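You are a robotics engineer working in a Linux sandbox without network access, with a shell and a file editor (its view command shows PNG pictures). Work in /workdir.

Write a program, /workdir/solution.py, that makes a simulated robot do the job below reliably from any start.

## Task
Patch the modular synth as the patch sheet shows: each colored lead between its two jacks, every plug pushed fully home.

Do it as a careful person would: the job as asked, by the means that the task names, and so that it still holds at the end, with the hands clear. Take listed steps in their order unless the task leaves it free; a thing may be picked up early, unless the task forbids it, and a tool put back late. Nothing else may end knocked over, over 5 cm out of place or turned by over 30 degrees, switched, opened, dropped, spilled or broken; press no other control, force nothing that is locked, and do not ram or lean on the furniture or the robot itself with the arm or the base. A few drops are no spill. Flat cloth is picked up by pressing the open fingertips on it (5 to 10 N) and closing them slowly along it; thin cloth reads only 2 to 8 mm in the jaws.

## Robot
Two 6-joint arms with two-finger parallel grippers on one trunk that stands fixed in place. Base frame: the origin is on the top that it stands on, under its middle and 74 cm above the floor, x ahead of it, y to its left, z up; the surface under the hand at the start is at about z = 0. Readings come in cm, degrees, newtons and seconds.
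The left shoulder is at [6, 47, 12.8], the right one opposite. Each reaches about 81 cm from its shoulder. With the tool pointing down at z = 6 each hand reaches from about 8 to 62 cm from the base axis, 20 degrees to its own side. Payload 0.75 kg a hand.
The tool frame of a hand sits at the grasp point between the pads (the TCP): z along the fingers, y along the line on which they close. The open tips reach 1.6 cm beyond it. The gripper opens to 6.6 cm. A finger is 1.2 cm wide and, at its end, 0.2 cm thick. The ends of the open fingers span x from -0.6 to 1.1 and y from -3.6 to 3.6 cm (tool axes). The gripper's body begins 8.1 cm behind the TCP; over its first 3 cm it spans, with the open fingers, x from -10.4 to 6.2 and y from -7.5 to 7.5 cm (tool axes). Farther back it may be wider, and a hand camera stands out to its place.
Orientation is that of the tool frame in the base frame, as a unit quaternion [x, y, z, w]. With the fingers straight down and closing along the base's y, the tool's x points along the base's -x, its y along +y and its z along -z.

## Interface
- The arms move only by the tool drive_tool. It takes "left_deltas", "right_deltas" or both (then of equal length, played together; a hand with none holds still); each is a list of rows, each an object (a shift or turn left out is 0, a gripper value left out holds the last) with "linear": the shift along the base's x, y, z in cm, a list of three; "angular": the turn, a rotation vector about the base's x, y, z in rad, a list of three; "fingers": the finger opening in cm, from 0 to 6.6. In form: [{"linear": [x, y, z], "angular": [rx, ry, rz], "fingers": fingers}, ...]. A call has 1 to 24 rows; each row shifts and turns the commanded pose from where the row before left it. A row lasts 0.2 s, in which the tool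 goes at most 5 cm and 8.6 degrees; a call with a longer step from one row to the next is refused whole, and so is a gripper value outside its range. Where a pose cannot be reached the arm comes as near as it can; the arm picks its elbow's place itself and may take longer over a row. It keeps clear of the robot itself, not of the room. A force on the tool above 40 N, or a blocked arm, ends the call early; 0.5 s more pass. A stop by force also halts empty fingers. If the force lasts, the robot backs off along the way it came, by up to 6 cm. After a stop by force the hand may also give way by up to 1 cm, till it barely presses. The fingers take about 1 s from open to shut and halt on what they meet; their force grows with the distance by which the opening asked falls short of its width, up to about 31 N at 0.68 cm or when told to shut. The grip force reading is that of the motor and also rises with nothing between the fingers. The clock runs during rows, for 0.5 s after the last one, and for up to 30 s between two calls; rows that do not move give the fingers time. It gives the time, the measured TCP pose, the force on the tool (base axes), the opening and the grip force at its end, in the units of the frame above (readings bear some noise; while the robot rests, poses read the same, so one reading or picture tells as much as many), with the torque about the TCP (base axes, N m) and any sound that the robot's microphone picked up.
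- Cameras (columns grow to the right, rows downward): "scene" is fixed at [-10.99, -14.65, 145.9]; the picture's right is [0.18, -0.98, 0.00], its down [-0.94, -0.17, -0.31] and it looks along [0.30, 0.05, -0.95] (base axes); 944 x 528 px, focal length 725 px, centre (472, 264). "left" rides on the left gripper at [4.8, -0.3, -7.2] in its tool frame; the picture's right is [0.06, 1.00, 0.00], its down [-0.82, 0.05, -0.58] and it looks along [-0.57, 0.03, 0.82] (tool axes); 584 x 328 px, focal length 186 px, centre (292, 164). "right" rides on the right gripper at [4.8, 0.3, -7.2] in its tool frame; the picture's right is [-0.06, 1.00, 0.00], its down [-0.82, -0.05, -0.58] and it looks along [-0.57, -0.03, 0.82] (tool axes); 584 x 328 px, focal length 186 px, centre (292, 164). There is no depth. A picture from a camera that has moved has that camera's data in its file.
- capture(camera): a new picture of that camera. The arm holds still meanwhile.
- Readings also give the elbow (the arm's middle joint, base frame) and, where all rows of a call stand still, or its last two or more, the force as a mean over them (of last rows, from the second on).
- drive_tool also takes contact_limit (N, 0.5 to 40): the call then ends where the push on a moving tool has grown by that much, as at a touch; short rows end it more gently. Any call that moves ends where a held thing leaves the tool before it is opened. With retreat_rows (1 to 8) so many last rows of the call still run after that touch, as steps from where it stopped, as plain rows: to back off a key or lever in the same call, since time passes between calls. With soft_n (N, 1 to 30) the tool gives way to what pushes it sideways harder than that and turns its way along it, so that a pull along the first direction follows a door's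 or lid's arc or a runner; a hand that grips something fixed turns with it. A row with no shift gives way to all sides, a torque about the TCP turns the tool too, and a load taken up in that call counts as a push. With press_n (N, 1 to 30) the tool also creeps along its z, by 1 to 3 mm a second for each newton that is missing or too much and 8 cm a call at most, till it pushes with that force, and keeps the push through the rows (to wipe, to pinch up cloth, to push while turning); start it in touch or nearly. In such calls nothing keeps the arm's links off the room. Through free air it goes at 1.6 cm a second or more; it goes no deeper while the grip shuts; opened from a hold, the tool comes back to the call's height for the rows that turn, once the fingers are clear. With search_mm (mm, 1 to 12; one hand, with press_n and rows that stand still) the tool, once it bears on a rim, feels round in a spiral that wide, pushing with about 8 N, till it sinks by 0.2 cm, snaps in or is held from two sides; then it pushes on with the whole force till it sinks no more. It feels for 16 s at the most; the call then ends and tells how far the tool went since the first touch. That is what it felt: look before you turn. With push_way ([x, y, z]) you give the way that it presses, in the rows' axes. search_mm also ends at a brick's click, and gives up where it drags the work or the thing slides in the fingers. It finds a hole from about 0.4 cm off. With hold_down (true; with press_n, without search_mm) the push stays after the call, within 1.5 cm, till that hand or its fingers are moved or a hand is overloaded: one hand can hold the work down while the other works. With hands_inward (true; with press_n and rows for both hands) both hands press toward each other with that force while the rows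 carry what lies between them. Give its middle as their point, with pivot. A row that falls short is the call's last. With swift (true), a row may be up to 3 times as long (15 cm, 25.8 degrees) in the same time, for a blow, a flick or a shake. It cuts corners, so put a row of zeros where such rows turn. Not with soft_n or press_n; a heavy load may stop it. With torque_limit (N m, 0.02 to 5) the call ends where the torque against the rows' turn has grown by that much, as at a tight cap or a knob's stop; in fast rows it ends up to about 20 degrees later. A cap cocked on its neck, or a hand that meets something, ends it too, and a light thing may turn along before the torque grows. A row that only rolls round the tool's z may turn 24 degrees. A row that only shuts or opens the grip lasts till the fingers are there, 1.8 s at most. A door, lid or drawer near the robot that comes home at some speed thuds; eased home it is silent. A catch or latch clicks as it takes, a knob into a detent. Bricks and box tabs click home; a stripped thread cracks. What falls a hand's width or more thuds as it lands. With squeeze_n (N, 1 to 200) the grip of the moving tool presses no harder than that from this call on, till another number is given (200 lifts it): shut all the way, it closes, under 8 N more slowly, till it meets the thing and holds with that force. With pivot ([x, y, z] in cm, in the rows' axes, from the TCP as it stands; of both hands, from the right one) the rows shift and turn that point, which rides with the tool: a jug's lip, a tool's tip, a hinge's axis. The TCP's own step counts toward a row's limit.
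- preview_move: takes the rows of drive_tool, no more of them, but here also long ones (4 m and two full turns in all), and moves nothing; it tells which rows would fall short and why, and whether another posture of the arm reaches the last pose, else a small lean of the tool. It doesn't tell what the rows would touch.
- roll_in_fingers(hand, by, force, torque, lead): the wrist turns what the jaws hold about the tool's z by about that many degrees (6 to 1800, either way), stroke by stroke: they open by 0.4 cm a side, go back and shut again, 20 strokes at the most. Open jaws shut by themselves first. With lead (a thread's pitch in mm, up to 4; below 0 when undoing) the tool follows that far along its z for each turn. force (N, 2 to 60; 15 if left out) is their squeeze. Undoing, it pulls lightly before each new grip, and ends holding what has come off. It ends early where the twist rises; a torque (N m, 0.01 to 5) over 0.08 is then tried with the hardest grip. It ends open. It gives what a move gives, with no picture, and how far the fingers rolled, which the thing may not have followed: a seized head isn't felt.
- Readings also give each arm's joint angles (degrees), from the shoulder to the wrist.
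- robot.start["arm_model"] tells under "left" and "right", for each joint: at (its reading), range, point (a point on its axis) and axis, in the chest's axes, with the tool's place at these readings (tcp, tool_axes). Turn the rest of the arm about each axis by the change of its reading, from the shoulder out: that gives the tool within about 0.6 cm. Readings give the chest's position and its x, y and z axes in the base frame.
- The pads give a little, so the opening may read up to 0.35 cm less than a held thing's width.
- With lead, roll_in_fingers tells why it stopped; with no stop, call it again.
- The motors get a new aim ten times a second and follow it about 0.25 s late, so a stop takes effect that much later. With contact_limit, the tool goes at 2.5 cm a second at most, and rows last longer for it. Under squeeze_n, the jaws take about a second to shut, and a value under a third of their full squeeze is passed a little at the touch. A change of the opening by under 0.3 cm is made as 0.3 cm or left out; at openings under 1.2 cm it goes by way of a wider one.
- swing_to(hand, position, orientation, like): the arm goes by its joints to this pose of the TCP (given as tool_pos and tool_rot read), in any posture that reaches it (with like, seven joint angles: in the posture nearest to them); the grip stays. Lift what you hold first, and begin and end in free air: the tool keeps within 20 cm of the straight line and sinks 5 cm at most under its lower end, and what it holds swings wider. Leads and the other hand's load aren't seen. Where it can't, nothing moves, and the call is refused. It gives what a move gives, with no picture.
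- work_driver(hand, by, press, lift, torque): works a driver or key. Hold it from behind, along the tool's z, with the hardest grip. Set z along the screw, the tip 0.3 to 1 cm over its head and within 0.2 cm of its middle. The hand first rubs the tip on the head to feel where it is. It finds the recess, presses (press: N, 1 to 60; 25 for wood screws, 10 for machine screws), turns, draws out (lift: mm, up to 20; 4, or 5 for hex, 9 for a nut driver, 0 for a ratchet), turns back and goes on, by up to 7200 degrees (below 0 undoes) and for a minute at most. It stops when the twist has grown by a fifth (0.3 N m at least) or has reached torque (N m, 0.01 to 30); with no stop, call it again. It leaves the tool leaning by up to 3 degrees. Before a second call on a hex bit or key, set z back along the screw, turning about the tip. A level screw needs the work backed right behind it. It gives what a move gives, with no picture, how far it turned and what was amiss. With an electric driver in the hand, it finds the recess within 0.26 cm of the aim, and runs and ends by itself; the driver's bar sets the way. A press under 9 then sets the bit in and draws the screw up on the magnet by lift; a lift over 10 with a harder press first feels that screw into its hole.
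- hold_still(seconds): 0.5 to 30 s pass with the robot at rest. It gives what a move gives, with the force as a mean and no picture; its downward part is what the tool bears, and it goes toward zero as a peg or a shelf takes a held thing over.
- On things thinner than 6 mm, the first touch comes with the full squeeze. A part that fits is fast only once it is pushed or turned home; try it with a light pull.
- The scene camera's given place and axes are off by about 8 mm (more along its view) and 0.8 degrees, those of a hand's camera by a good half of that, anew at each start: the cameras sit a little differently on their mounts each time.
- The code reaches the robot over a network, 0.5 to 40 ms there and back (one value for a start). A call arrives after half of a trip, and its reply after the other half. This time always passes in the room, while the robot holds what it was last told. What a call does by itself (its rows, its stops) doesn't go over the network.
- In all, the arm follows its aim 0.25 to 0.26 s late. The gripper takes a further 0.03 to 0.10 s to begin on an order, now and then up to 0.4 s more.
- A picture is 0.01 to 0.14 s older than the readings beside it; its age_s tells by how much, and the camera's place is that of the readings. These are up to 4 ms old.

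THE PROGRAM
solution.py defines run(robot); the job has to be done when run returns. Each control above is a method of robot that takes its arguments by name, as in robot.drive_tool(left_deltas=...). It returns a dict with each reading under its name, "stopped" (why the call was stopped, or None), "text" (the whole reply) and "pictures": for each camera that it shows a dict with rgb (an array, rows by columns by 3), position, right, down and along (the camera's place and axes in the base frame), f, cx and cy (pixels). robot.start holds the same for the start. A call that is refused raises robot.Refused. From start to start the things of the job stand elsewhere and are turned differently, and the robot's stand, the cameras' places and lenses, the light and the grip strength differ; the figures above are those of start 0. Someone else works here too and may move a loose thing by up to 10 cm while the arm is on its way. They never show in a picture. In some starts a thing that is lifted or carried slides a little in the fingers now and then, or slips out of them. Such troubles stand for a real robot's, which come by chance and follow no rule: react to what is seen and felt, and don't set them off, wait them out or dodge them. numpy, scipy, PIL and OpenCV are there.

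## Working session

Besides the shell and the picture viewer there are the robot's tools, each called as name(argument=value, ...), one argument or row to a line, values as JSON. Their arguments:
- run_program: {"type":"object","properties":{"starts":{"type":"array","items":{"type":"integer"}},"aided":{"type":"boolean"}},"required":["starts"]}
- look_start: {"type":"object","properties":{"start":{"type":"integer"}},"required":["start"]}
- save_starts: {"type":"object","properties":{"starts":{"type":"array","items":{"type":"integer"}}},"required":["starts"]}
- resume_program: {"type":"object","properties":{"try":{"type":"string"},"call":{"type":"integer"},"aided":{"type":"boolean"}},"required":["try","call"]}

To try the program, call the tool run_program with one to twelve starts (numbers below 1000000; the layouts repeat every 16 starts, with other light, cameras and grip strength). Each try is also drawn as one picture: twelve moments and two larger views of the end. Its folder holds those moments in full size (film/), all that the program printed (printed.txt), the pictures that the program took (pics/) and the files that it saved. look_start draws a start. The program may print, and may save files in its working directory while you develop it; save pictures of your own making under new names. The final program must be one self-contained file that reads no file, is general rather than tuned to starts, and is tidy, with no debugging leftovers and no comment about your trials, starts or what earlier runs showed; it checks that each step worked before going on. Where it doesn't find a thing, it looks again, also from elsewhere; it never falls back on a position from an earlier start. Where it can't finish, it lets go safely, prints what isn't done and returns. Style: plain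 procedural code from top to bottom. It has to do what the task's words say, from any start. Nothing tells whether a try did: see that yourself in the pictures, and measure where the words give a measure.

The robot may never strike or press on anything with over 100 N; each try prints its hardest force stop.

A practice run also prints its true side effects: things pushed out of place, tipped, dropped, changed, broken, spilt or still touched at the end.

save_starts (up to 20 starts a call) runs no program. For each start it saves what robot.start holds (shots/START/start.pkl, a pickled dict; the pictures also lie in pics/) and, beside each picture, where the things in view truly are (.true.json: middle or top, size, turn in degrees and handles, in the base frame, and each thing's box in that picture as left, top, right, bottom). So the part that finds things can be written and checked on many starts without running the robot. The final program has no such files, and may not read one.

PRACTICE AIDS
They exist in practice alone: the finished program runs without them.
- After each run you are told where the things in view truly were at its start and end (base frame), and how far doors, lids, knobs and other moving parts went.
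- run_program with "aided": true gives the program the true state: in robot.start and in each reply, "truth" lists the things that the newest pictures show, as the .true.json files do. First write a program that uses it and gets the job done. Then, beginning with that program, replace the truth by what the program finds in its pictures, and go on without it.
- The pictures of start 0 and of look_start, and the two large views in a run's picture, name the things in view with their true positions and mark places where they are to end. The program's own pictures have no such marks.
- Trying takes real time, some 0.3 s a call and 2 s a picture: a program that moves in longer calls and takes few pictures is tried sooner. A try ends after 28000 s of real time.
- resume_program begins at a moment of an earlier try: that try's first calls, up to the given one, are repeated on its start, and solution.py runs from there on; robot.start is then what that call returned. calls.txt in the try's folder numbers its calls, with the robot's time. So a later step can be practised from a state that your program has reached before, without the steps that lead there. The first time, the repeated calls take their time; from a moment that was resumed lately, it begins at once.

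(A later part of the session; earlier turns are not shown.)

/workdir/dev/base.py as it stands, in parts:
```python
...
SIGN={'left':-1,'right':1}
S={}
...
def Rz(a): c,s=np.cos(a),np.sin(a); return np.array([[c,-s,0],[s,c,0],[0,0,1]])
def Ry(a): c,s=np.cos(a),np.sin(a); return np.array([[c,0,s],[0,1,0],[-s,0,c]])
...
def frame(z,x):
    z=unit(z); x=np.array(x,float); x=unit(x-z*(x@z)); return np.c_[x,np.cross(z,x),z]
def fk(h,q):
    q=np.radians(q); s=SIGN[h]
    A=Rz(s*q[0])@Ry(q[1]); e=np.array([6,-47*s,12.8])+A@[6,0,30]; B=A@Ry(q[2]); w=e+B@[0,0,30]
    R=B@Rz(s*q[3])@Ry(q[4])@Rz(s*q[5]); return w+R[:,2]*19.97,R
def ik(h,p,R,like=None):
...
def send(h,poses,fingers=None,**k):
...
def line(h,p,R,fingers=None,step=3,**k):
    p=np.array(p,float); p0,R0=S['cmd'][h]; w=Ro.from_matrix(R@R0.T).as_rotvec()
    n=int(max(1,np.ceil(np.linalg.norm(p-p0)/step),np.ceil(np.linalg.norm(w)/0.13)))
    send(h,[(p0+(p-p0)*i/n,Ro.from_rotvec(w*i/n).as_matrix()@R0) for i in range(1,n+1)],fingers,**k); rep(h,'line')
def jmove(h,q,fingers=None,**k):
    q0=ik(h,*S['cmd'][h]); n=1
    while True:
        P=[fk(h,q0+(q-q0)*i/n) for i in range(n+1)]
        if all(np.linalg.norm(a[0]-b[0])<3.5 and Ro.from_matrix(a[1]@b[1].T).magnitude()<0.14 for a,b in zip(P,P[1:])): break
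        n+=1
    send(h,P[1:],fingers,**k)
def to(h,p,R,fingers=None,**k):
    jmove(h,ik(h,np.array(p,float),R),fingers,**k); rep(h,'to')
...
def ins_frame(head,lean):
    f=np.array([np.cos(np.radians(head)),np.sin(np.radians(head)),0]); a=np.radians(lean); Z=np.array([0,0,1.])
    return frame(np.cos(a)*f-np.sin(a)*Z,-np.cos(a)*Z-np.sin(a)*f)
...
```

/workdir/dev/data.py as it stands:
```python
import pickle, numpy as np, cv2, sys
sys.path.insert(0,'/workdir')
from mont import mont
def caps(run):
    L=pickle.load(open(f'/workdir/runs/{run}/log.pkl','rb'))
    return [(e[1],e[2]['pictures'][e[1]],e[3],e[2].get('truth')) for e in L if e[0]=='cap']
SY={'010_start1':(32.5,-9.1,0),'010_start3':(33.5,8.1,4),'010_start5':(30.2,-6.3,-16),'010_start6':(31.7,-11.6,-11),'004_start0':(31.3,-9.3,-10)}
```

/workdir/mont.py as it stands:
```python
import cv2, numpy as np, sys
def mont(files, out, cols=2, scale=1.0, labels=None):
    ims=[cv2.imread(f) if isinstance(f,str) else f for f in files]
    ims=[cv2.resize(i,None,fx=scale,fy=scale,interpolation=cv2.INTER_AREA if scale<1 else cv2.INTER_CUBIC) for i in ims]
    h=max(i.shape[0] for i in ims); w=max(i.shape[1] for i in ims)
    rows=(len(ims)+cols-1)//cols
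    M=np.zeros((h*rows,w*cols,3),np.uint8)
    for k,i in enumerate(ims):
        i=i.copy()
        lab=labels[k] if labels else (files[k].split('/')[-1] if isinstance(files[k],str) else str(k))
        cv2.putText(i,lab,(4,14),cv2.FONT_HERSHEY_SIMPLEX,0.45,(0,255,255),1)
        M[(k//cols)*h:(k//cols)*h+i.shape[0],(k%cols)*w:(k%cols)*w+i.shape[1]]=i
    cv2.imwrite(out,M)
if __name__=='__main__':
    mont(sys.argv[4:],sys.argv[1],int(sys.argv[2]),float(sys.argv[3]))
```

```bash
cd /workdir; cat > t6.py <<'EOF'
from dev.data import *
from dev.base import *
from scipy.optimize import least_squares
np.set_printoptions(suppress=True,precision=2,linewidth=220)
D=[d for d in pickle.load(open('v/poses.pkl','rb')) if d[5]>=4 and d[6]>.8]
def chain(h,q):
    q=np.radians(q); s=SIGN[h]; o=np.array([6,-47*s,12.8])
    A0=Rz(s*q[0]); A=A0@Ry(q[1]); e=o+A@[6,0,30]; B=A@Ry(q[2]); w=e+B@[0,0,30]; C=B@Rz(s*q[3]); R=C@Ry(q[4])@Rz(s*q[5])
    return [o,o,e,w,w,w],[s*np.array([0,0,1.]),A0[:,1],A0[:,1],s*B[:,2],C[:,1],s*R[:,2]],e,w,R
def torques(h,q):
    pts,ax,e,w,R=chain(h,q); o=pts[0]
    M=[(1,.8,o+(e-o)*.7),(2,.85,(e+w)/2),(4,.95,w+R[:,2]*9-R[:,0]*1.0)]
    t=np.zeros(6)
    for i in range(1,6):
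        for k,m,p in M:
            if k>=i or (k==4): t[i]+=np.cross((p-pts[i])/100,[0,0,-9.81*m])@ax[i]
    return t
for mode in (0,1,2):
  for run in SY:
    dd=[d for d in D if d[0]==run]
    if not dd: continue
    x,y,a=SY[run]
    items=[]
    for _,h,c,R,H,n,qq,r,cp,cR in dd:
        p=np.array(r[h+'_tool_pos']); Rt=Ro.from_quat(r[h+'_tool_rot']).as_matrix(); q=ik(h,p,Rt)
        items.append((h,c,R,q,torques(h,q),Rt.T@(np.array(cp)-p),Rt.T@cR))
    def res(v,raw=False):
        out=[]; A=Rz(np.radians(a+v[2]))
        for h,c,R,q,t,ct,Rc in items:
            w=v[3:27] if h=='left' else v[27:]
            p,Rt=fk(h,q+w[:6]+w[6:12]*t*(mode>0)+w[18:24]*np.tanh(t/.05)*(mode>1))
            cp=p+Rt@(ct+w[12:15]); Rp=Rt@Ro.from_rotvec(np.radians(w[15:18])).as_matrix()@Rc
            out.append(np.r_[A@c+[x+v[0],y+v[1],6.2]-cp,np.degrees(Ro.from_matrix(A@R@Rp.T).as_rotvec())])
        out=np.array(out)
        if raw: return out
        sg=np.r_[.03,.03,.3,np.tile(np.r_[[1.5]*6,[.5]*6,[.4]*3,[.5]*3,[.7]*6],2)]
        return np.r_[(out/[.1,.1,.1,.4,.4,.4]).ravel(),v/sg]
    v=least_squares(res,np.zeros(51)).x; o=res(v,True)
    print(mode,run,'rms',np.sqrt((o**2).mean(0)),'max',np.abs(o).max(0),v[:3])
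    if mode>0:
      for w in (v[3:27],v[27:]): print('    off',w[:6],'flex',w[6:12],'cam',w[12:18],'lash',w[18:])
EOF
python3 t6.py
```

```text
0 010_start1 rms [0.13 0.13 0.09 0.17 0.28 0.29] max [0.46 0.37 0.25 0.34 0.67 0.66] [-0.07 -0.04 -0.54]
0 010_start3 rms [0.08 0.11 0.1  0.16 0.14 0.11] max [0.21 0.25 0.28 0.59 0.35 0.33] [-0.06  0.06 -0.01]
0 010_start5 rms [0.09 0.06 0.07 0.14 0.15 0.12] max [0.29 0.21 0.18 0.27 0.35 0.23] [-0.03  0.01 -0.33]
0 010_start6 rms [0.08 0.1  0.07 0.24 0.13 0.16] max [0.23 0.38 0.18 0.97 0.32 0.37] [ 0.01 -0.05 -0.86]
1 010_start1 rms [0.09 0.12 0.09 0.19 0.23 0.27] max [0.27 0.28 0.23 0.5  0.59 0.65] [-0.04 -0.03 -0.56]
    off [-0.64  0.54 -1.53  1.28  0.52 -4.21] flex [-0.   -0.07  0.34  0.81  0.32 -0.  ] cam [-0.37  0.05 -0.27 -0.04  0.48  0.45] lash [ 0.  0.  0. -0.  0.  0.]
    off [-1.22  1.05 -0.77  1.3   1.96  0.28] flex [-0.   -0.12  0.12 -0.1  -0.    0.  ] cam [ 0.21 -0.27 -0.18  0.35 -0.58  0.06] lash [0. 0. 0. 0. 0. 0.]
1 010_start3 rms [0.07 0.1  0.08 0.2  0.16 0.1 ] max [0.16 0.23 0.22 0.69 0.4  0.29] [-0.04  0.06  0.05]
    off [-0.07  1.24 -0.43 -1.79  1.75 -0.05] flex [ 0.   -0.08 -0.12 -0.49 -0.19 -0.  ] cam [ 0.08 -0.05 -0.15  0.19  0.17  0.02] lash [ 0.  0.  0. -0. -0. -0.]
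    off [ 0.52  0.79 -0.71 -0.91 -0.67  1.68] flex [-0.   -0.07  0.21  0.19  0.05 -0.  ] cam [-0.31  0.43  0.41 -0.22  0.5   0.13] lash [0. 0. 0. 0. 0. 0.]
1 010_start5 rms [0.06 0.05 0.06 0.14 0.13 0.11] max [0.17 0.16 0.15 0.33 0.28 0.23] [-0.01  0.01 -0.36]
    off [-0.64  0.5  -0.45  0.85  0.62  0.35] flex [ 0.   -0.06  0.13  0.2   0.14 -0.  ] cam [-0.21 -0.13 -0.5   0.19 -0.21 -0.02] lash [ 0. -0. -0. -0. -0. -0.]
    off [-0.78 -0.24  0.42  1.72 -0.8  -4.42] flex [-0.   -0.07  0.11  0.27 -0.09 -0.  ] cam [ 0.49 -0.11 -0.86 -0.16  0.17 -0.47] lash [0. 0. 0. 0. 0. 0.]
1 010_start6 rms [0.08 0.1  0.06 0.24 0.13 0.16] max [0.22 0.38 0.18 1.   0.36 0.36] [ 0.01 -0.05 -0.84]
    off [ 0.31  0.08  0.63  2.79 -2.63  1.85] flex [ 0.   -0.02  0.08  0.18  0.07 -0.  ] cam [-0.36  0.59 -0.57 -0.25  0.06 -0.26] lash [-0.  0.  0. -0. -0.  0.]
    off [-0.18  0.39 -0.15 -0.6   0.86  1.36] flex [-0.   -0.04 -0.03 -0.14 -0.07  0.  ] cam [-0.12  0.2   0.41  0.43 -0.26  0.13] lash [0. 0. 0. 0. 0. 0.]
2 010_start1 rms [0.09 0.12 0.09 0.19 0.23 0.27] max [0.26 0.27 0.23 0.51 0.59 0.65] [-0.04 -0.03 -0.57]
    off [-0.65  0.43 -1.23  1.29  0.57 -4.25] flex [-0.   -0.07  0.33  0.73  0.1  -0.  ] cam [-0.41  0.04 -0.27 -0.02  0.36  0.45] lash [-0.    0.09 -0.27  0.16  0.13 -0.07]
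    off [-1.22  0.87 -0.68  1.32  1.94  0.3 ] flex [-0.   -0.12  0.13  0.1   0.14  0.  ] cam [ 0.22 -0.27 -0.18  0.37 -0.55  0.07] lash [-0.    0.19 -0.15 -0.15 -0.07  0.04]
2 010_start3 rms [0.06 0.1  0.07 0.2  0.17 0.11] max [0.16 0.23 0.2  0.66 0.49 0.3 ] [-0.04  0.06  0.07]
    off [-0.07  1.01 -0.39 -1.76  1.73 -0.03] flex [-0.   -0.08 -0.11 -0.32 -0.11 -0.  ] cam [ 0.09 -0.05 -0.15  0.18  0.2   0.01] lash [ 0.    0.22 -0.08 -0.16 -0.05 -0.02]
    off [ 0.52  0.64 -0.55 -1.   -0.59  1.62] flex [-0.   -0.07  0.21  0.09  0.03 -0.  ] cam [-0.37  0.45  0.41 -0.32  0.31  0.12] lash [-0.    0.14 -0.12  0.32  0.06 -0.03]
2 010_start5 rms [0.06 0.05 0.06 0.14 0.14 0.11] max [0.17 0.15 0.15 0.32 0.3  0.22] [-0.01  0.01 -0.37]
    off [-0.64  0.41 -0.29  0.83  0.64  0.31] flex [ 0.   -0.06  0.12  0.14 -0.06 -0.  ] cam [-0.23 -0.14 -0.5   0.24 -0.3  -0.01] lash [-0.    0.09 -0.06  0.12  0.11 -0.02]
    off [-0.78 -0.21  0.34  1.72 -0.79 -4.41] flex [ 0.   -0.07  0.11  0.23 -0.06 -0.  ] cam [ 0.49 -0.11 -0.86 -0.16  0.17 -0.47] lash [-0.   -0.05  0.07  0.03 -0.01 -0.04]
2 010_start6 rms [0.08 0.1  0.06 0.28 0.15 0.17] max [0.22 0.36 0.17 1.15 0.37 0.4 ] [ 0.01 -0.05 -0.84]
    off [ 0.24  0.07  0.64  2.7  -2.43  1.73] flex [ 0.   -0.02  0.06  0.   -0.   -0.  ] cam [-0.36  0.49 -0.58 -0.01 -0.07 -0.23] lash [ 0.    0.01  0.14  0.38  0.11 -0.08]
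    off [-0.17  0.32 -0.14 -0.59  0.85  1.37] flex [-0.   -0.04 -0.03 -0.02 -0.04  0.  ] cam [-0.12  0.2   0.4   0.44 -0.24  0.13] lash [ 0.    0.07 -0.03 -0.09 -0.02  0.02]
```

```bash
cd /workdir; python3 - <<'EOF'
from dev.data import *
C=caps('004_start0'); print([(i,c[0]) for i,c in enumerate(C)])
import glob
f=sorted(glob.glob('runs/007_start0/pics/*left.png'))[-6:]+sorted(glob.glob('runs/008_start0/pics/*.png'))[3:9]
mont([c[1]['rgb'][...,::-1] for c in C if c[0]!='scene'][-6:]+[cv2.imread(x) for x in f if 'scene' not in x][:9],'v/a.png',3,1.1)
EOF
```

```text
[]
```

View /workdir/v/a.png

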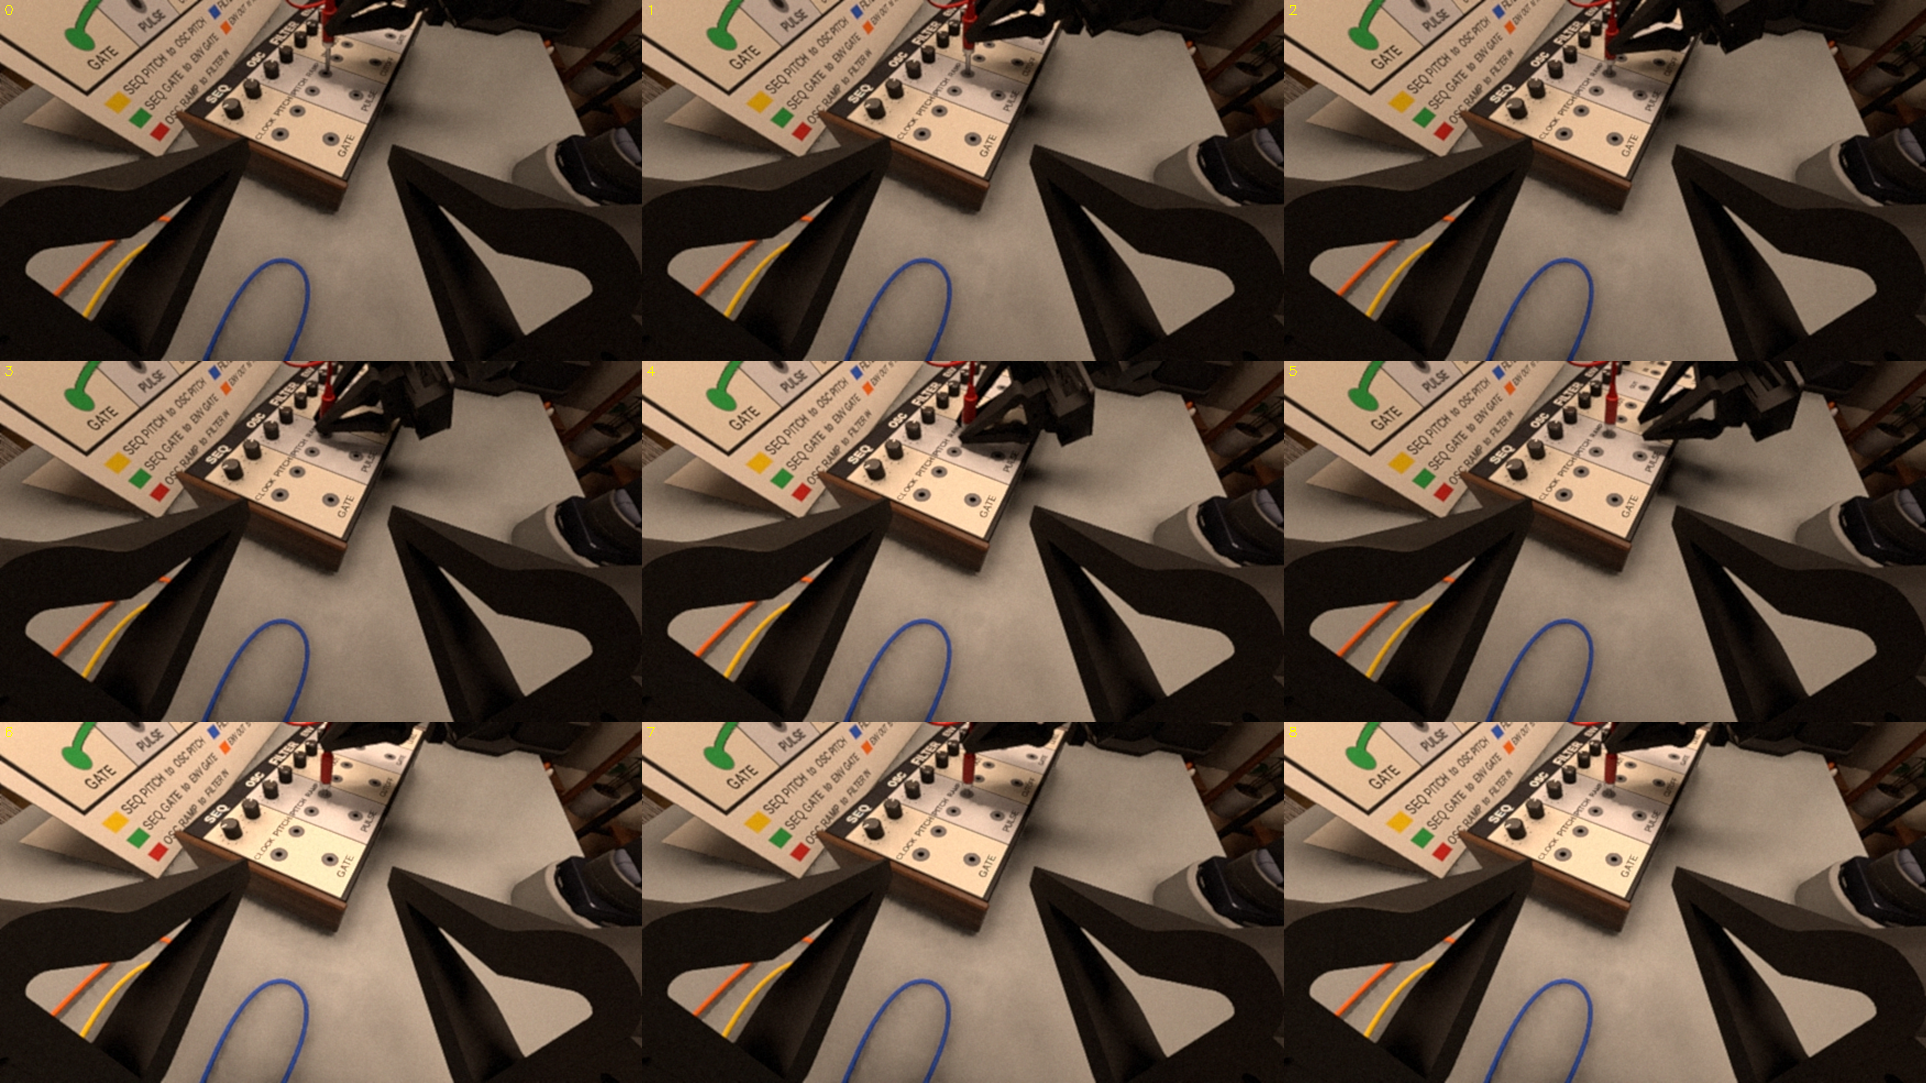

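```bash
cd /workdir; cat > t7.py <<'EOF'
from dev.data import *
from dev.base import *
exec(open('t6.py').read().split('for mode')[0].split("d[6]>.8]")[1])
np.set_printoptions(suppress=True,precision=2,linewidth=220)
for run in list(SY)[:4]:
  L=pickle.load(open(f'runs/{run}/log.pkl','rb'))
  for h in SIGN:
    M=[(ik(h,*e[2]),ik(h,np.array(e[3][h+'_tool_pos']),Ro.from_quat(e[3][h+'_tool_rot']).as_matrix())) for e in L if e[0]=='move' and e[1]==h]
    qc=np.array([m[0] for m in M]); qr=np.array([m[1] for m in M]); e=(qc-qr)[1:]; dq=np.diff(qc,axis=0); T=np.array([torques(h,q) for q in qr[1:]])
    out=[]
    for j in range(6):
        m=np.abs(dq[:,j])>2.5; s=np.sign(dq[m,j]); A=np.c_[s,np.ones(m.sum()),T[m,j]] if j in(1,2,3,4) else np.c_[s,np.ones(m.sum())]
        k=np.linalg.lstsq(A,e[m,j],rcond=None)[0]; out.append('%s r%.2f'%(k,np.std(e[m,j]-A@k)))
    print(run,h,' | '.join(out))
    if run=='010_start5' and h=='right': print(np.c_[np.round(dq),e,T[:,1:3]])
EOF
python3 t7.py; sed -n 1,12p runs/010_start5/calls.txt | cut -c1-200
```

```text
010_start1 left [0.05 0.3 ] r0.43 | [ 0.58  0.16 -0.01] r0.64 | [ 0.34 17.35 -4.4 ] r1.15 | [ 0.63 -0.95  2.47] r0.48 | [-0.43 -0.19  3.22] r1.05 | [0.38 0.26] r0.58
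010_start1 right [0.17 0.27] r0.32 | [ 0.73  1.32 -0.22] r0.37 | [ 0.86 -1.95  0.46] r0.60 | [ 0.49 -0.69  1.49] r0.33 | [-0.   -0.17 -0.41] r0.61 | [0.62 0.28] r0.48
010_start3 left [ 0.26 -0.07] r0.48 | [ 0.62  0.5  -0.1 ] r0.19 | [ 0.75 -2.06  0.45] r0.48 | [ 0.63 -0.46  2.01] r0.55 | [ 0.23 -0.23  0.65] r0.19 | [ 0.37 -0.28] r0.73
010_start3 right [0.26 0.44] r0.61 | [ 0.6   1.03 -0.1 ] r0.91 | [ 0.52 12.75 -3.27] r1.82 | [ 0.21 -0.68  1.3 ] r0.45 | [-0.49 -0.25  2.64] r1.48 | [0.38 0.46] r0.51
010_start5 left [0.25 0.19] r0.34 | [ 0.46  0.06 -0.02] r0.30 | [ 0.29 10.88 -2.78] r0.67 | [ 0.63 -0.84  3.  ] r0.48 | [0.08 0.16 2.42] r0.83 | [0.31 0.19] r0.55
010_start5 right [0.1  0.22] r0.39 | [ 0.75  1.   -0.16] r0.37 | [ 0.92 -3.69  0.94] r0.62 | [ 0.53 -0.77  2.36] r0.37 | [ 0.06 -0.24  0.03] r0.66 | [0.3  0.05] r0.36
[[ 26.    37.   -38.     8.     7.    28.     0.25   0.58  -0.64   0.04   0.21   0.05   6.29   3.93]
 [ 10.     7.    12.   -28.     3.   -84.     0.85  -0.15   1.56  -1.37  -1.24   0.44   6.89   3.69]
 [ -4.    16.   -17.    18.     8.    34.     0.17   0.06   0.    -0.85  -0.72   0.06   8.4    3.61]
 [ -1.   -25.    23.     2.   -33.   -35.     0.49  -1.52   1.55  -1.13  -1.87   0.23   6.38   4.08]
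 [ 10.     3.    -4.    -0.     1.   100.     0.27   0.52  -0.6    0.05  -0.02   0.26   6.47   4.08]
 [ 17.   -13.    17.   -28.   -16.     9.    -0.02  -0.32   0.07  -0.26   0.03   0.32   5.2    4.23]
 [  6.     7.    18.   -28.     6.    50.    -0.07   1.12  -0.32   0.42   0.12   0.73   5.01   3.39]
 [ -2.     9.    -7.    -5.    -9.    -4.    -0.45   0.94  -1.36   0.38  -0.03  -0.27   6.1    3.44]
 [ -2.     7.   -10.    -3.    -8.    -9.    -0.14   0.91  -1.72   0.39   0.41  -0.29   7.12   3.71]
 [ -2.     6.    -9.    -1.    -9.    -9.    -0.24   0.79  -1.86   0.52   0.31  -0.92   7.99   3.94]
 [  4.     3.    -5.    11.    31.    17.    -0.16   0.84  -1.77   0.99   0.63   0.14   7.88   3.54]
 [  9.   -22.    32.    -9.   -18.     2.     0.21  -0.16   0.15  -0.14  -0.3    0.75   5.48   3.38]
 [-34.    -4.   -34.    64.    28.   -61.    -0.21  -0.48  -0.55   0.62   0.06  -0.54   5.71   4.08]
 [-40.    -9.    12.     6.    16.   -40.     0.12  -0.38   1.08  -0.44  -0.38  -0.35   4.4    3.86]
 [ -9.    15.     6.    -1.    -6.   -10.     0.38   0.98   0.46  -0.93  -0.65  -0.36   5.6    3.39]
 [ 13.   -37.     3.    -4.    -1.    13.     1.26  -0.34   1.36  -1.19  -0.86   0.89   1.96   4.04]]
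010_start6 left [-0.13  0.49] r0.47 | [0.56 0.02 0.03] r0.21 | [-0.09 16.44 -4.23] r0.64 | [ 0.43 -1.15  2.25] r0.28 | [-0.04  0.22  2.89] r0.94 | [0.45 0.37] r0.55
010_start6 right [0.15 0.2 ] r0.33 | [ 0.83  0.82 -0.14] r0.49 | [ 0.87 -4.75  1.18] r0.62 | [ 0.47 -0.74  2.15] r0.39 | [ 0.04 -0.3  -0.8 ] r0.62 | [0.46 0.18] r0.41
1 2.6 s drive_tool
2 5.0 s drive_tool
3 8.3 s drive_tool
4 8.4 s capture
5 11.3 s drive_tool
6 11.4 s capture
7 13.0 s drive_tool
8 13.1 s capture
9 14.9 s drive_tool
10 15.0 s capture
11 16.1 s drive_tool
12 16.2 s capture
```

```bash
cd /workdir; cat > dev/e8.py <<'EOF'
def main(robot):
    global rep
    rep=lambda *a:None
    D=frame([0,0,-1],[-1,0,0])
    to('left',[25,35,28],D); to('right',[25,-35,28],D)
    for h in SIGN:
        s=SIGN[h]
        q=ik(h,np.array([30,-8*s,17.]),ins_frame(25*s,35)); jmove(h,q)
        for k in list(range(1,9))+list(range(7,-9,-1))+list(range(-7,9)):
            send(h,[fk(h,q+k*0.2*np.array([1,1.2,1.3,1,1,1]))])
        for k in range(3): send(h,[S['cmd'][h]]*2)
        to(h,[25,-35*s,28],D)
EOF
cat dev/base.py dev/e8.py > solution.py
```

```text
(no output)
```

run_program(
  starts=[2,9],
  aided=true,
)

```text
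start 2: the program ran to its end; ended at 84 s after 92 calls; force stops 0; side effects: none; picture: runs/011_start2/film.png
truly, at the start (base frame, cm): yellow patch lead middle [39.9, 25.9, 0.4]; yellow plug middle [37.8, 38.7, 0.7], turned -180.0 degrees; yellow plug middle [41.9, 38.7, 0.7], turned -180.0 degrees; green patch lead middle [36.3, -54.1, 0.6]; green plug middle [23.3, -53.2, 0.7], turned -103.0 degrees; green plug middle [24.2, -49.0, 0.7], turned -107.0 degrees; red patch lead middle [37.1, -37.3, 0.6]; red plug middle [24.4, -40.0, 0.7], turned -88.0 degrees; red plug middle [24.2, -35.6, 0.7], turned -92.0 degrees; blue patch lead middle [15.7, 29.7, 0.6]; blue plug middle [21.6, 41.3, 0.7], turned 143.0 degrees; blue plug middle [25.1, 38.7, 0.7], turned 139.0 degrees; orange patch lead middle [44.6, 28.6, 0.8]; orange plug middle [47.3, 41.4, 0.7], turned 157.0 degrees; orange plug middle [51.2, 39.8, 0.7], turned 155.0 degrees; modular synth middle [31.7, -10.1, 3.8], turned -88.0 degrees
truly, at the end (base frame, cm): yellow patch lead middle [39.9, 25.9, 0.4]; yellow plug middle [37.8, 38.7, 0.7], turned -180.0 degrees; yellow plug middle [41.9, 38.7, 0.7], turned -180.0 degrees; green patch lead middle [36.3, -54.1, 0.6]; green plug middle [23.3, -53.2, 0.7], turned -103.0 degrees; green plug middle [24.2, -49.0, 0.7], turned -107.0 degrees; red patch lead middle [37.1, -37.3, 0.6]; red plug middle [24.4, -40.0, 0.7], turned -88.0 degrees; red plug middle [24.2, -35.6, 0.7], turned -92.0 degrees; blue patch lead middle [15.7, 29.7, 0.6]; blue plug middle [21.6, 41.3, 0.7], turned 143.0 degrees; blue plug middle [25.1, 38.7, 0.7], turned 139.0 degrees; orange patch lead middle [44.6, 28.6, 0.8]; orange plug middle [47.3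, 41.4, 0.7], turned 157.0 degrees; orange plug middle [51.2, 39.8, 0.7], turned 155.0 degrees; modular synth middle [31.7, -10.1, 3.8], turned -88.0 degrees

start 9: the program ran to its end; ended at 82 s after 92 calls; force stops 0; side effects: none; picture: runs/011_start9/film.png
truly, at the start (base frame, cm): yellow patch lead middle [40.2, 35.9, 0.6]; yellow plug middle [38.0, 48.7, 0.7], turned 180.0 degrees; yellow plug middle [42.4, 48.8, 0.7], turned 176.0 degrees; green patch lead middle [34.5, -42.1, 0.6]; green plug middle [21.5, -43.1, 0.7], turned -95.0 degrees; green plug middle [21.8, -38.8, 0.7], turned -99.0 degrees; red patch lead middle [35.7, -31.1, 0.6]; red plug middle [22.8, -33.1, 0.7], turned -91.0 degrees; red plug middle [22.8, -28.7, 0.7], turned -95.0 degrees; blue patch lead middle [25.5, 36.0, 0.6]; blue plug middle [24.0, 49.0, 0.7], turned 177.0 degrees; blue plug middle [28.3, 48.8, 0.7], turned 173.0 degrees; orange patch lead middle [48.1, 38.2, 0.6]; orange plug middle [46.3, 51.1, 0.7], turned 178.0 degrees; orange plug middle [50.7, 51.0, 0.7], turned 174.0 degrees; modular synth middle [30.0, -0.4, 3.8], turned -89.0 degrees
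truly, at the end (base frame, cm): yellow patch lead middle [40.2, 35.9, 0.6]; yellow plug middle [38.0, 48.7, 0.7], turned 180.0 degrees; yellow plug middle [42.4, 48.8, 0.7], turned 176.0 degrees; green patch lead middle [34.5, -42.1, 0.6]; green plug middle [21.5, -43.1, 0.7], turned -95.0 degrees; green plug middle [21.8, -38.8, 0.7], turned -99.0 degrees; red patch lead middle [35.7, -31.1, 0.6]; red plug middle [22.8, -33.1, 0.7], turned -91.0 degrees; red plug middle [22.8, -28.7, 0.7], turned -95.0 degrees; blue patch lead middle [25.5, 36.0, 0.6]; blue plug middle [24.0, 49.0, 0.7], turned 177.0 degrees; blue plug middle [28.3, 48.8, 0.7], turned 173.0 degrees; orange patch lead middle [48.1, 38.2, 0.6]; orange plug middle [46.3, 51.1, 0.7], turned 178.0 degrees; orange plug middle [50.7, 51.0, 0.7], turned 174.0 degrees; modular synth middle [30.0, -0.4, 3.8], turned -89.0 degrees
```

```bash
cd /workdir; cat > t8.py <<'EOF'
from dev.data import *
from dev.base import *
import matplotlib; matplotlib.use('Agg'); import matplotlib.pyplot as plt
fig,ax=plt.subplots(4,6,figsize=(20,11)); k=0
for run in ['011_start2','011_start9']:
  L=pickle.load(open(f'runs/{run}/log.pkl','rb'))
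  for h in SIGN:
    M=[(ik(h,*e[2]),ik(h,np.array(e[3][h+'_tool_pos']),Ro.from_quat(e[3][h+'_tool_rot']).as_matrix())) for e in L if e[0]=='move' and e[1]==h][1:-1]
    qc=np.array([m[0] for m in M]); qr=np.array([m[1] for m in M])
    for j in range(6): ax[k,j].plot(qc[:,j]-qc[0,j],qr[:,j]-qc[0,j],'.-'); ax[k,j].plot([-2,2],[-2,2],'k:'); ax[k,j].grid()
    k+=1
plt.tight_layout(); plt.savefig('v/a.png',dpi=80)
EOF
python3 t8.py
```

```text
Traceback (most recent call last):
  File "/workdir/t8.py", line 3, in <module>
    import matplotlib; matplotlib.use('Agg'); import matplotlib.pyplot as plt
    ^^^^^^^^^^^^^^^^^
ModuleNotFoundError: No module named 'matplotlib'
```

```bash
cd /workdir; cat >> dev/data.py <<'EOF'
def plot(series,lim,size=280,title=''):
    im=np.full((size,size,3),255,np.uint8); x0,x1,y0,y1=lim
    px=lambda x,y:(int((x-x0)/(x1-x0)*size),int(size-(y-y0)/(y1-y0)*size))
    for g in np.arange(np.ceil(x0),x1): cv2.line(im,px(g,y0),px(g,y1),(210,)*3)
    for g in np.arange(np.ceil(y0),y1): cv2.line(im,px(x0,g),px(x1,g),(210,)*3)
    for (xs,ys),c in zip(series,[(200,0,0),(0,0,200),(0,130,0),(0,0,0)]):
        P=[px(a,b) for a,b in zip(xs,ys)]
        for a,b in zip(P,P[1:]): cv2.line(im,a,b,c,1,cv2.LINE_AA)
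        for a in P: cv2.circle(im,a,2,c,-1)
    cv2.rectangle(im,(0,0),(size-1,size-1),(0,0,0)); return im
EOF
cat > t8.py <<'EOF'
from dev.data import *
from dev.base import *
ims=[]
for run in ['011_start2','011_start9']:
  L=pickle.load(open(f'runs/{run}/log.pkl','rb'))
  for h in SIGN:
    M=[(ik(h,*e[2]),ik(h,np.array(e[3][h+'_tool_pos']),Ro.from_quat(e[3][h+'_tool_rot']).as_matrix())) for e in L if e[0]=='move' and e[1]==h][1:-1]
    qc=np.array([m[0] for m in M]); qr=np.array([m[1] for m in M])
    for j in range(6): ims.append(plot([(qc[:,j]-qc[0,j],qr[:,j]-qc[0,j])],(-2.5,2.5,-2.5,2.5)))
mont(ims,'v/a.png',6)
EOF
python3 t8.py
```

```text
(no output)
```

View /workdir/v/a.png

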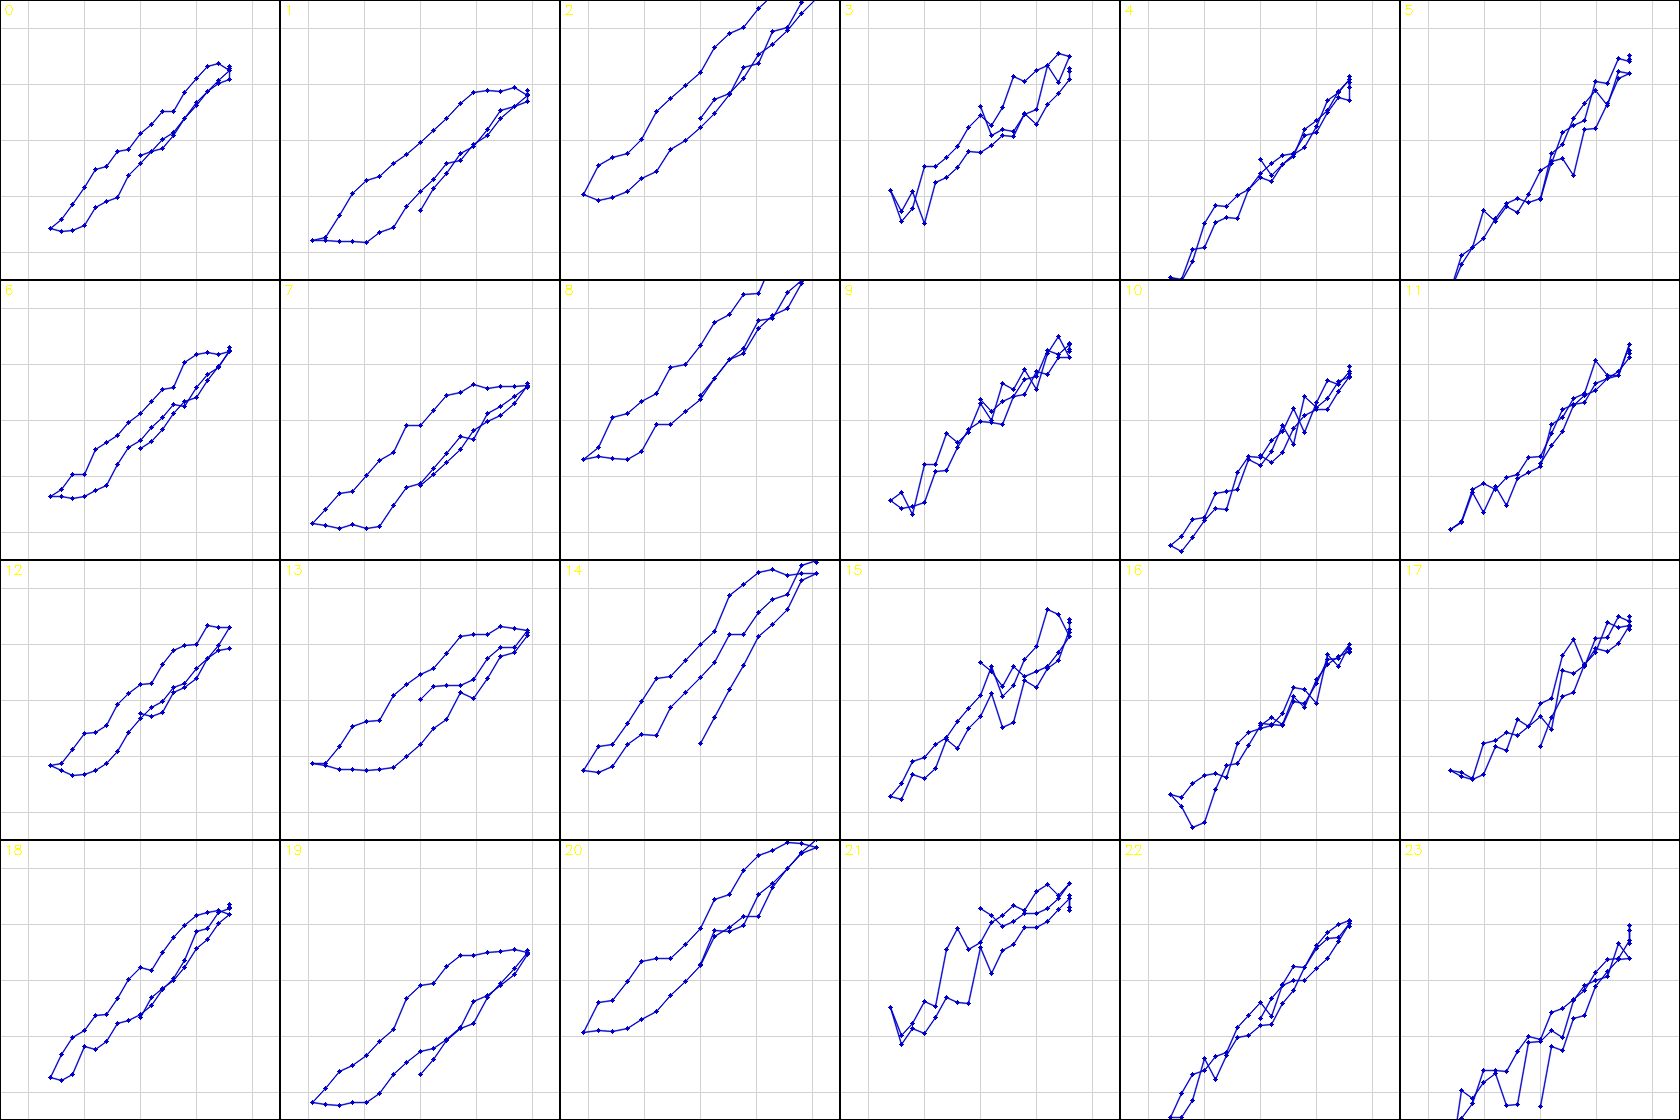

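```bash
cd /workdir; cat > t8.py <<'EOF'
from dev.data import *
from dev.base import *
np.set_printoptions(suppress=True,precision=2,linewidth=220)
L=pickle.load(open(f'runs/011_start9/log.pkl','rb')); h='right'
M=[e for e in L if e[0]=='move' and e[1]==h][1:-1]
q0=ik(h,*M[0][2])
for e in M[14:]:
    p=np.array(e[3][h+'_tool_pos']); R=Ro.from_quat(e[3][h+'_tool_rot']).as_matrix(); q=np.delete(e[3][h+'_joint angles'],2)
    print((ik(h,*e[2])-q0)[:1],q-q0,ik(h,p,R)-q,p-fk(h,q)[0],e[3]['left_tool_pos'],e[3]['left_tool_rot'],e[3]['right_wrist_force'])
EOF
python3 t8.py
```

```text
[0.4] [ 0.36  0.24  1.52  1.29 -0.23 -1.2 ] [ 0.14 -0.01  0.01 -0.13  0.14  0.17] [-0.06  0.02  0.03] [24.84, 35.09, 28.22] [-0.001, 1.0, -0.002, 0.001] [-0.2, 0.5, -2.3]
[0.2] [ 0.16  0.04  1.32  1.09 -0.63 -1.  ] [ 0.02 -0.11  0.12 -0.07 -0.02  0.1 ] [-0.02 -0.04  0.02] [24.85, 35.09, 28.23] [-0.001, 1.0, -0.002, 0.001] [-0.9, -0.7, -3.1]
[0.] [ 0.16 -0.06  0.82  0.69 -0.43 -1.1 ] [ 0.07 -0.05  0.1  -0.02  0.02  0.  ] [-0.05 -0.02 -0.02] [24.85, 35.09, 28.24] [-0.001, 1.0, -0.002, 0.001] [0.0, 0.1, -2.6]
[-0.2] [ 0.06 -0.26  0.52  0.69 -0.63 -1.2 ] [-0.05 -0.07  0.11 -0.15 -0.    0.09] [ 0.04 -0.06  0.01] [24.85, 35.09, 28.24] [-0.001, 1.0, -0.002, 0.001] [-0.2, 0.6, -2.9]
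[-0.4] [-0.34 -0.76  0.32  0.89 -0.93 -2.3 ] [ 0.01 -0.12  0.06  0.03  0.08  0.08] [-0.01 -0.06  0.05] [24.85, 35.09, 28.25] [-0.001, 1.0, -0.002, 0.001] [-0.9, -1.1, -3.3]
[-0.6] [-0.64 -1.06  0.32  0.69 -1.33 -2.3 ] [ 0.03 -0.03  0.06 -0.14  0.03  0.07] [-0.01 -0.02  0.01] [24.85, 35.1, 28.25] [-0.001, 1.0, -0.002, 0.001] [-0.8, 0.0, -2.5]
[-0.8] [-0.64 -1.26  0.22 -0.41 -1.43 -1.8 ] [ 0.01 -0.09  0.11 -0.06  0.06  0.13] [-0.   -0.07  0.01] [24.85, 35.1, 28.26] [-0.001, 1.0, -0.002, 0.001] [-1.9, 1.2, -2.3]
[-1.] [-0.94 -1.56 -0.08 -0.31 -1.73 -2.  ] [ 0.04  0.02  0.05 -0.08  0.12  0.17] [-0.01 -0.03 -0.03] [24.85, 35.1, 28.26] [-0.001, 1.0, -0.002, 0.001] [0.2, 0.5, -3.2]
[-1.2] [-1.04 -1.56 -0.48 -0.71 -1.63 -2.2 ] [ 0.01 -0.07  0.11 -0.08 -0.06  0.08] [-0.02 -0.03 -0.01] [24.85, 35.1, 28.27] [-0.001, 1.0, -0.002, 0.002] [0.3, -0.6, -2.1]
[-1.4] [-1.34 -1.86 -0.58 -0.81 -2.03 -2.2 ] [ 0.02 -0.08  0.17 -0.18 -0.01  0.22] [-0.02 -0.06 -0.02] [24.85, 35.1, 28.27] [-0.001, 1.0, -0.002, 0.002] [-0.7, 0.6, -2.2]
[-1.6] [-1.74 -2.16 -0.98 -0.41 -2.53 -3.4 ] [ 0.   -0.03  0.05 -0.09  0.07  0.11] [ 0.01 -0.04  0.01] [24.85, 35.09, 28.31] [-0.001, 1.0, -0.002, 0.002] [0.8, -0.8, -2.7]
[-1.4] [-1.74 -2.16 -0.98 -1.11 -2.33 -2.5 ] [-0.05 -0.07  0.08 -0.05 -0.13  0.02] [ 0.01 -0.02  0.01] [24.86, 35.09, 28.31] [-0.001, 1.0, -0.002, 0.002] [0.1, 1.4, -1.3]
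[-1.2] [-1.64 -2.16 -0.98 -0.81 -2.13 -2.3 ] [-0.05 -0.08  0.06 -0.06 -0.02  0.09] [ 0.02 -0.04  0.04] [24.86, 35.09, 28.31] [-0.001, 1.0, -0.003, 0.002] [-0.2, -1.6, -1.0]
[-1.] [-1.24 -2.16 -0.88 -0.91 -1.53 -1.8 ] [ 0.06 -0.02  0.02 -0.05  0.12  0.19] [-0.02 -0.02  0.01] [24.86, 35.09, 28.32] [-0.001, 1.0, -0.003, 0.002] [-0.4, -0.8, 0.2]
[-0.8] [-1.24 -2.16 -0.78 -0.51 -1.73 -1.8 ] [ 0.   -0.03  0.07 -0.16 -0.04  0.19] [-0.   -0.01  0.01] [24.86, 35.09, 28.32] [-0.001, 1.0, -0.003, 0.002] [0.0, 1.6, 2.3]
[-0.6] [-1.14 -1.96 -0.68 -0.21 -1.43 -1.8 ] [ 0.05 -0.06  0.12 -0.1   0.08  0.17] [-0.02 -0.05 -0.01] [24.86, 35.09, 28.32] [-0.001, 1.0, -0.003, 0.002] [1.9, -0.8, 1.7]
[-0.4] [-0.84 -1.66 -0.38 -0.31 -1.13 -1.5 ] [ 0.06 -0.03  0.1  -0.09  0.1   0.22] [-0.03 -0.04 -0.03] [24.86, 35.09, 28.33] [-0.001, 1.0, -0.003, 0.002] [1.0, -0.6, 1.5]
[-0.2] [-0.74 -1.36 -0.18 -0.21 -0.93 -1.2 ] [ 0.03 -0.12  0.14 -0.21 -0.07  0.19] [-0.03 -0.02  0.03] [24.86, 35.09, 28.33] [-0.001, 1.0, -0.003, 0.002] [1.2, -0.1, 2.0]
[0.] [-0.64 -1.16  0.12  0.69 -0.83 -1.2 ] [ 0.03 -0.12  0.14 -0.11  0.02  0.13] [-0.03 -0.06  0.01] [24.86, 35.1, 28.33] [-0.001, 1.0, -0.003, 0.002] [-0.3, -0.3, 0.7]
[0.2] [-0.44 -1.16  0.62  0.39 -0.83 -0.8 ] [-0.   -0.06  0.15 -0.28  0.03  0.23] [ 0.02 -0.06 -0.  ] [24.86, 35.1, 28.34] [-0.001, 1.0, -0.003, 0.002] [1.1, 0.2, 2.3]
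[0.4] [-0.24 -0.96  0.82  0.69 -0.43 -0.8 ] [ 0.07 -0.11  0.12 -0.16  0.01  0.29] [-0.05 -0.02  0.04] [24.86, 35.1, 28.34] [-0.001, 1.0, -0.003, 0.002] [1.1, 0.4, 2.2]
[0.6] [ 0.06 -0.76  1.02  0.79 -0.13 -0.5 ] [-0.04 -0.1   0.11 -0.16 -0.05  0.16] [ 0.02 -0.04  0.03] [24.86, 35.1, 28.34] [-0.001, 1.0, -0.003, 0.002] [0.6, 0.3, 1.9]
[0.8] [ 0.36 -0.36  1.12  0.89  0.17 -0.2 ] [-0.   -0.02  0.02  0.04  0.05  0.01] [-0.   -0.03 -0.01] [24.86, 35.1, 28.35] [-0.001, 1.0, -0.003, 0.002] [1.1, 0.1, 1.1]
[1.] [ 0.86 -0.16  1.52  1.09  0.57 -0.  ] [ 0.01 -0.12  0.13 -0.15  0.05  0.13] [ 0.   -0.07  0.04] [24.86, 35.1, 28.35] [-0.001, 1.0, -0.003, 0.002] [0.1, 0.6, 2.0]
[1.2] [ 0.86 -0.06  1.92  1.19  0.77  0.1 ] [ 0.07 -0.04  0.07 -0.15  0.08  0.27] [-0.02 -0.02  0.02] [24.86, 35.1, 28.35] [-0.001, 1.0, -0.003, 0.002] [0.8, 1.9, 2.3]
[1.4] [1.16 0.14 2.12 1.39 0.97 0.3 ] [ 0.06 -0.05  0.16 -0.12  0.03  0.08] [-0.04 -0.05 -0.04] [24.86, 35.1, 28.35] [-0.002, 1.0, -0.003, 0.003] [0.1, 0.5, 1.4]
[1.6] [1.26 0.54 2.42 1.49 1.07 0.7 ] [ 0.02 -0.08  0.1  -0.04 -0.    0.01] [-0.02 -0.04  0.  ] [24.86, 35.1, 28.36] [-0.002, 1.0, -0.003, 0.003] [1.0, 1.0, 1.8]
[1.6] [1.36 0.54 2.42 1.49 1.07 0.7 ] [-0.06 -0.07  0.19 -0.2  -0.03  0.18] [ 0.03 -0.09 -0.03] [24.86, 35.1, 28.36] [-0.002, 1.0, -0.003, 0.003] [1.8, 0.4, 2.3]
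[1.6] [1.36 0.54 2.52 1.49 1.07 0.7 ] [-0.01 -0.02  0.09 -0.24 -0.02  0.27] [ 0.02 -0.02  0.  ] [24.86, 35.1, 28.36] [-0.002, 1.0, -0.003, 0.003] [0.1, -0.3, 2.3]
[1.6] [1.36 0.54 2.52 1.49 1.07 0.7 ] [-0.07 -0.05  0.08  0.02 -0.12 -0.05] [ 0.01 -0.03 -0.02] [24.86, 35.1, 28.36] [-0.002, 1.0, -0.003, 0.003] [-0.4, 0.7, 1.9]
```

```bash
cd /workdir; python3 - <<'EOF'
from dev.data import *
C=caps('010_start5')
ims=[]
for i in (0,1,2,13,14,16,17):
    h,p,r,t=C[i]; a=p['rgb'][80:200,190:400,::-1].astype('f4')
    ims.append((255*(a/255)**0.55).astype('u1')); print(i,h,r[h+'_width'])
C=caps('010_start3')
for i in (0,2,15,23):
    h,p,r,t=C[i]; a=p['rgb'][80:200,190:400,::-1].astype('f4')
    ims.append((255*(a/255)**0.55).astype('u1')); print(i,h,r[h+'_width'])
mont(ims[:9],'v/a.png',3,3)
EOF
```

```text
0 left 6.59
1 left 1.44
2 left 1.44
13 right 0.0
14 right 6.59
16 right 6.59
17 right 1.37
0 left 0.0
2 left 6.6
15 right 6.6
23 right 6.6
```

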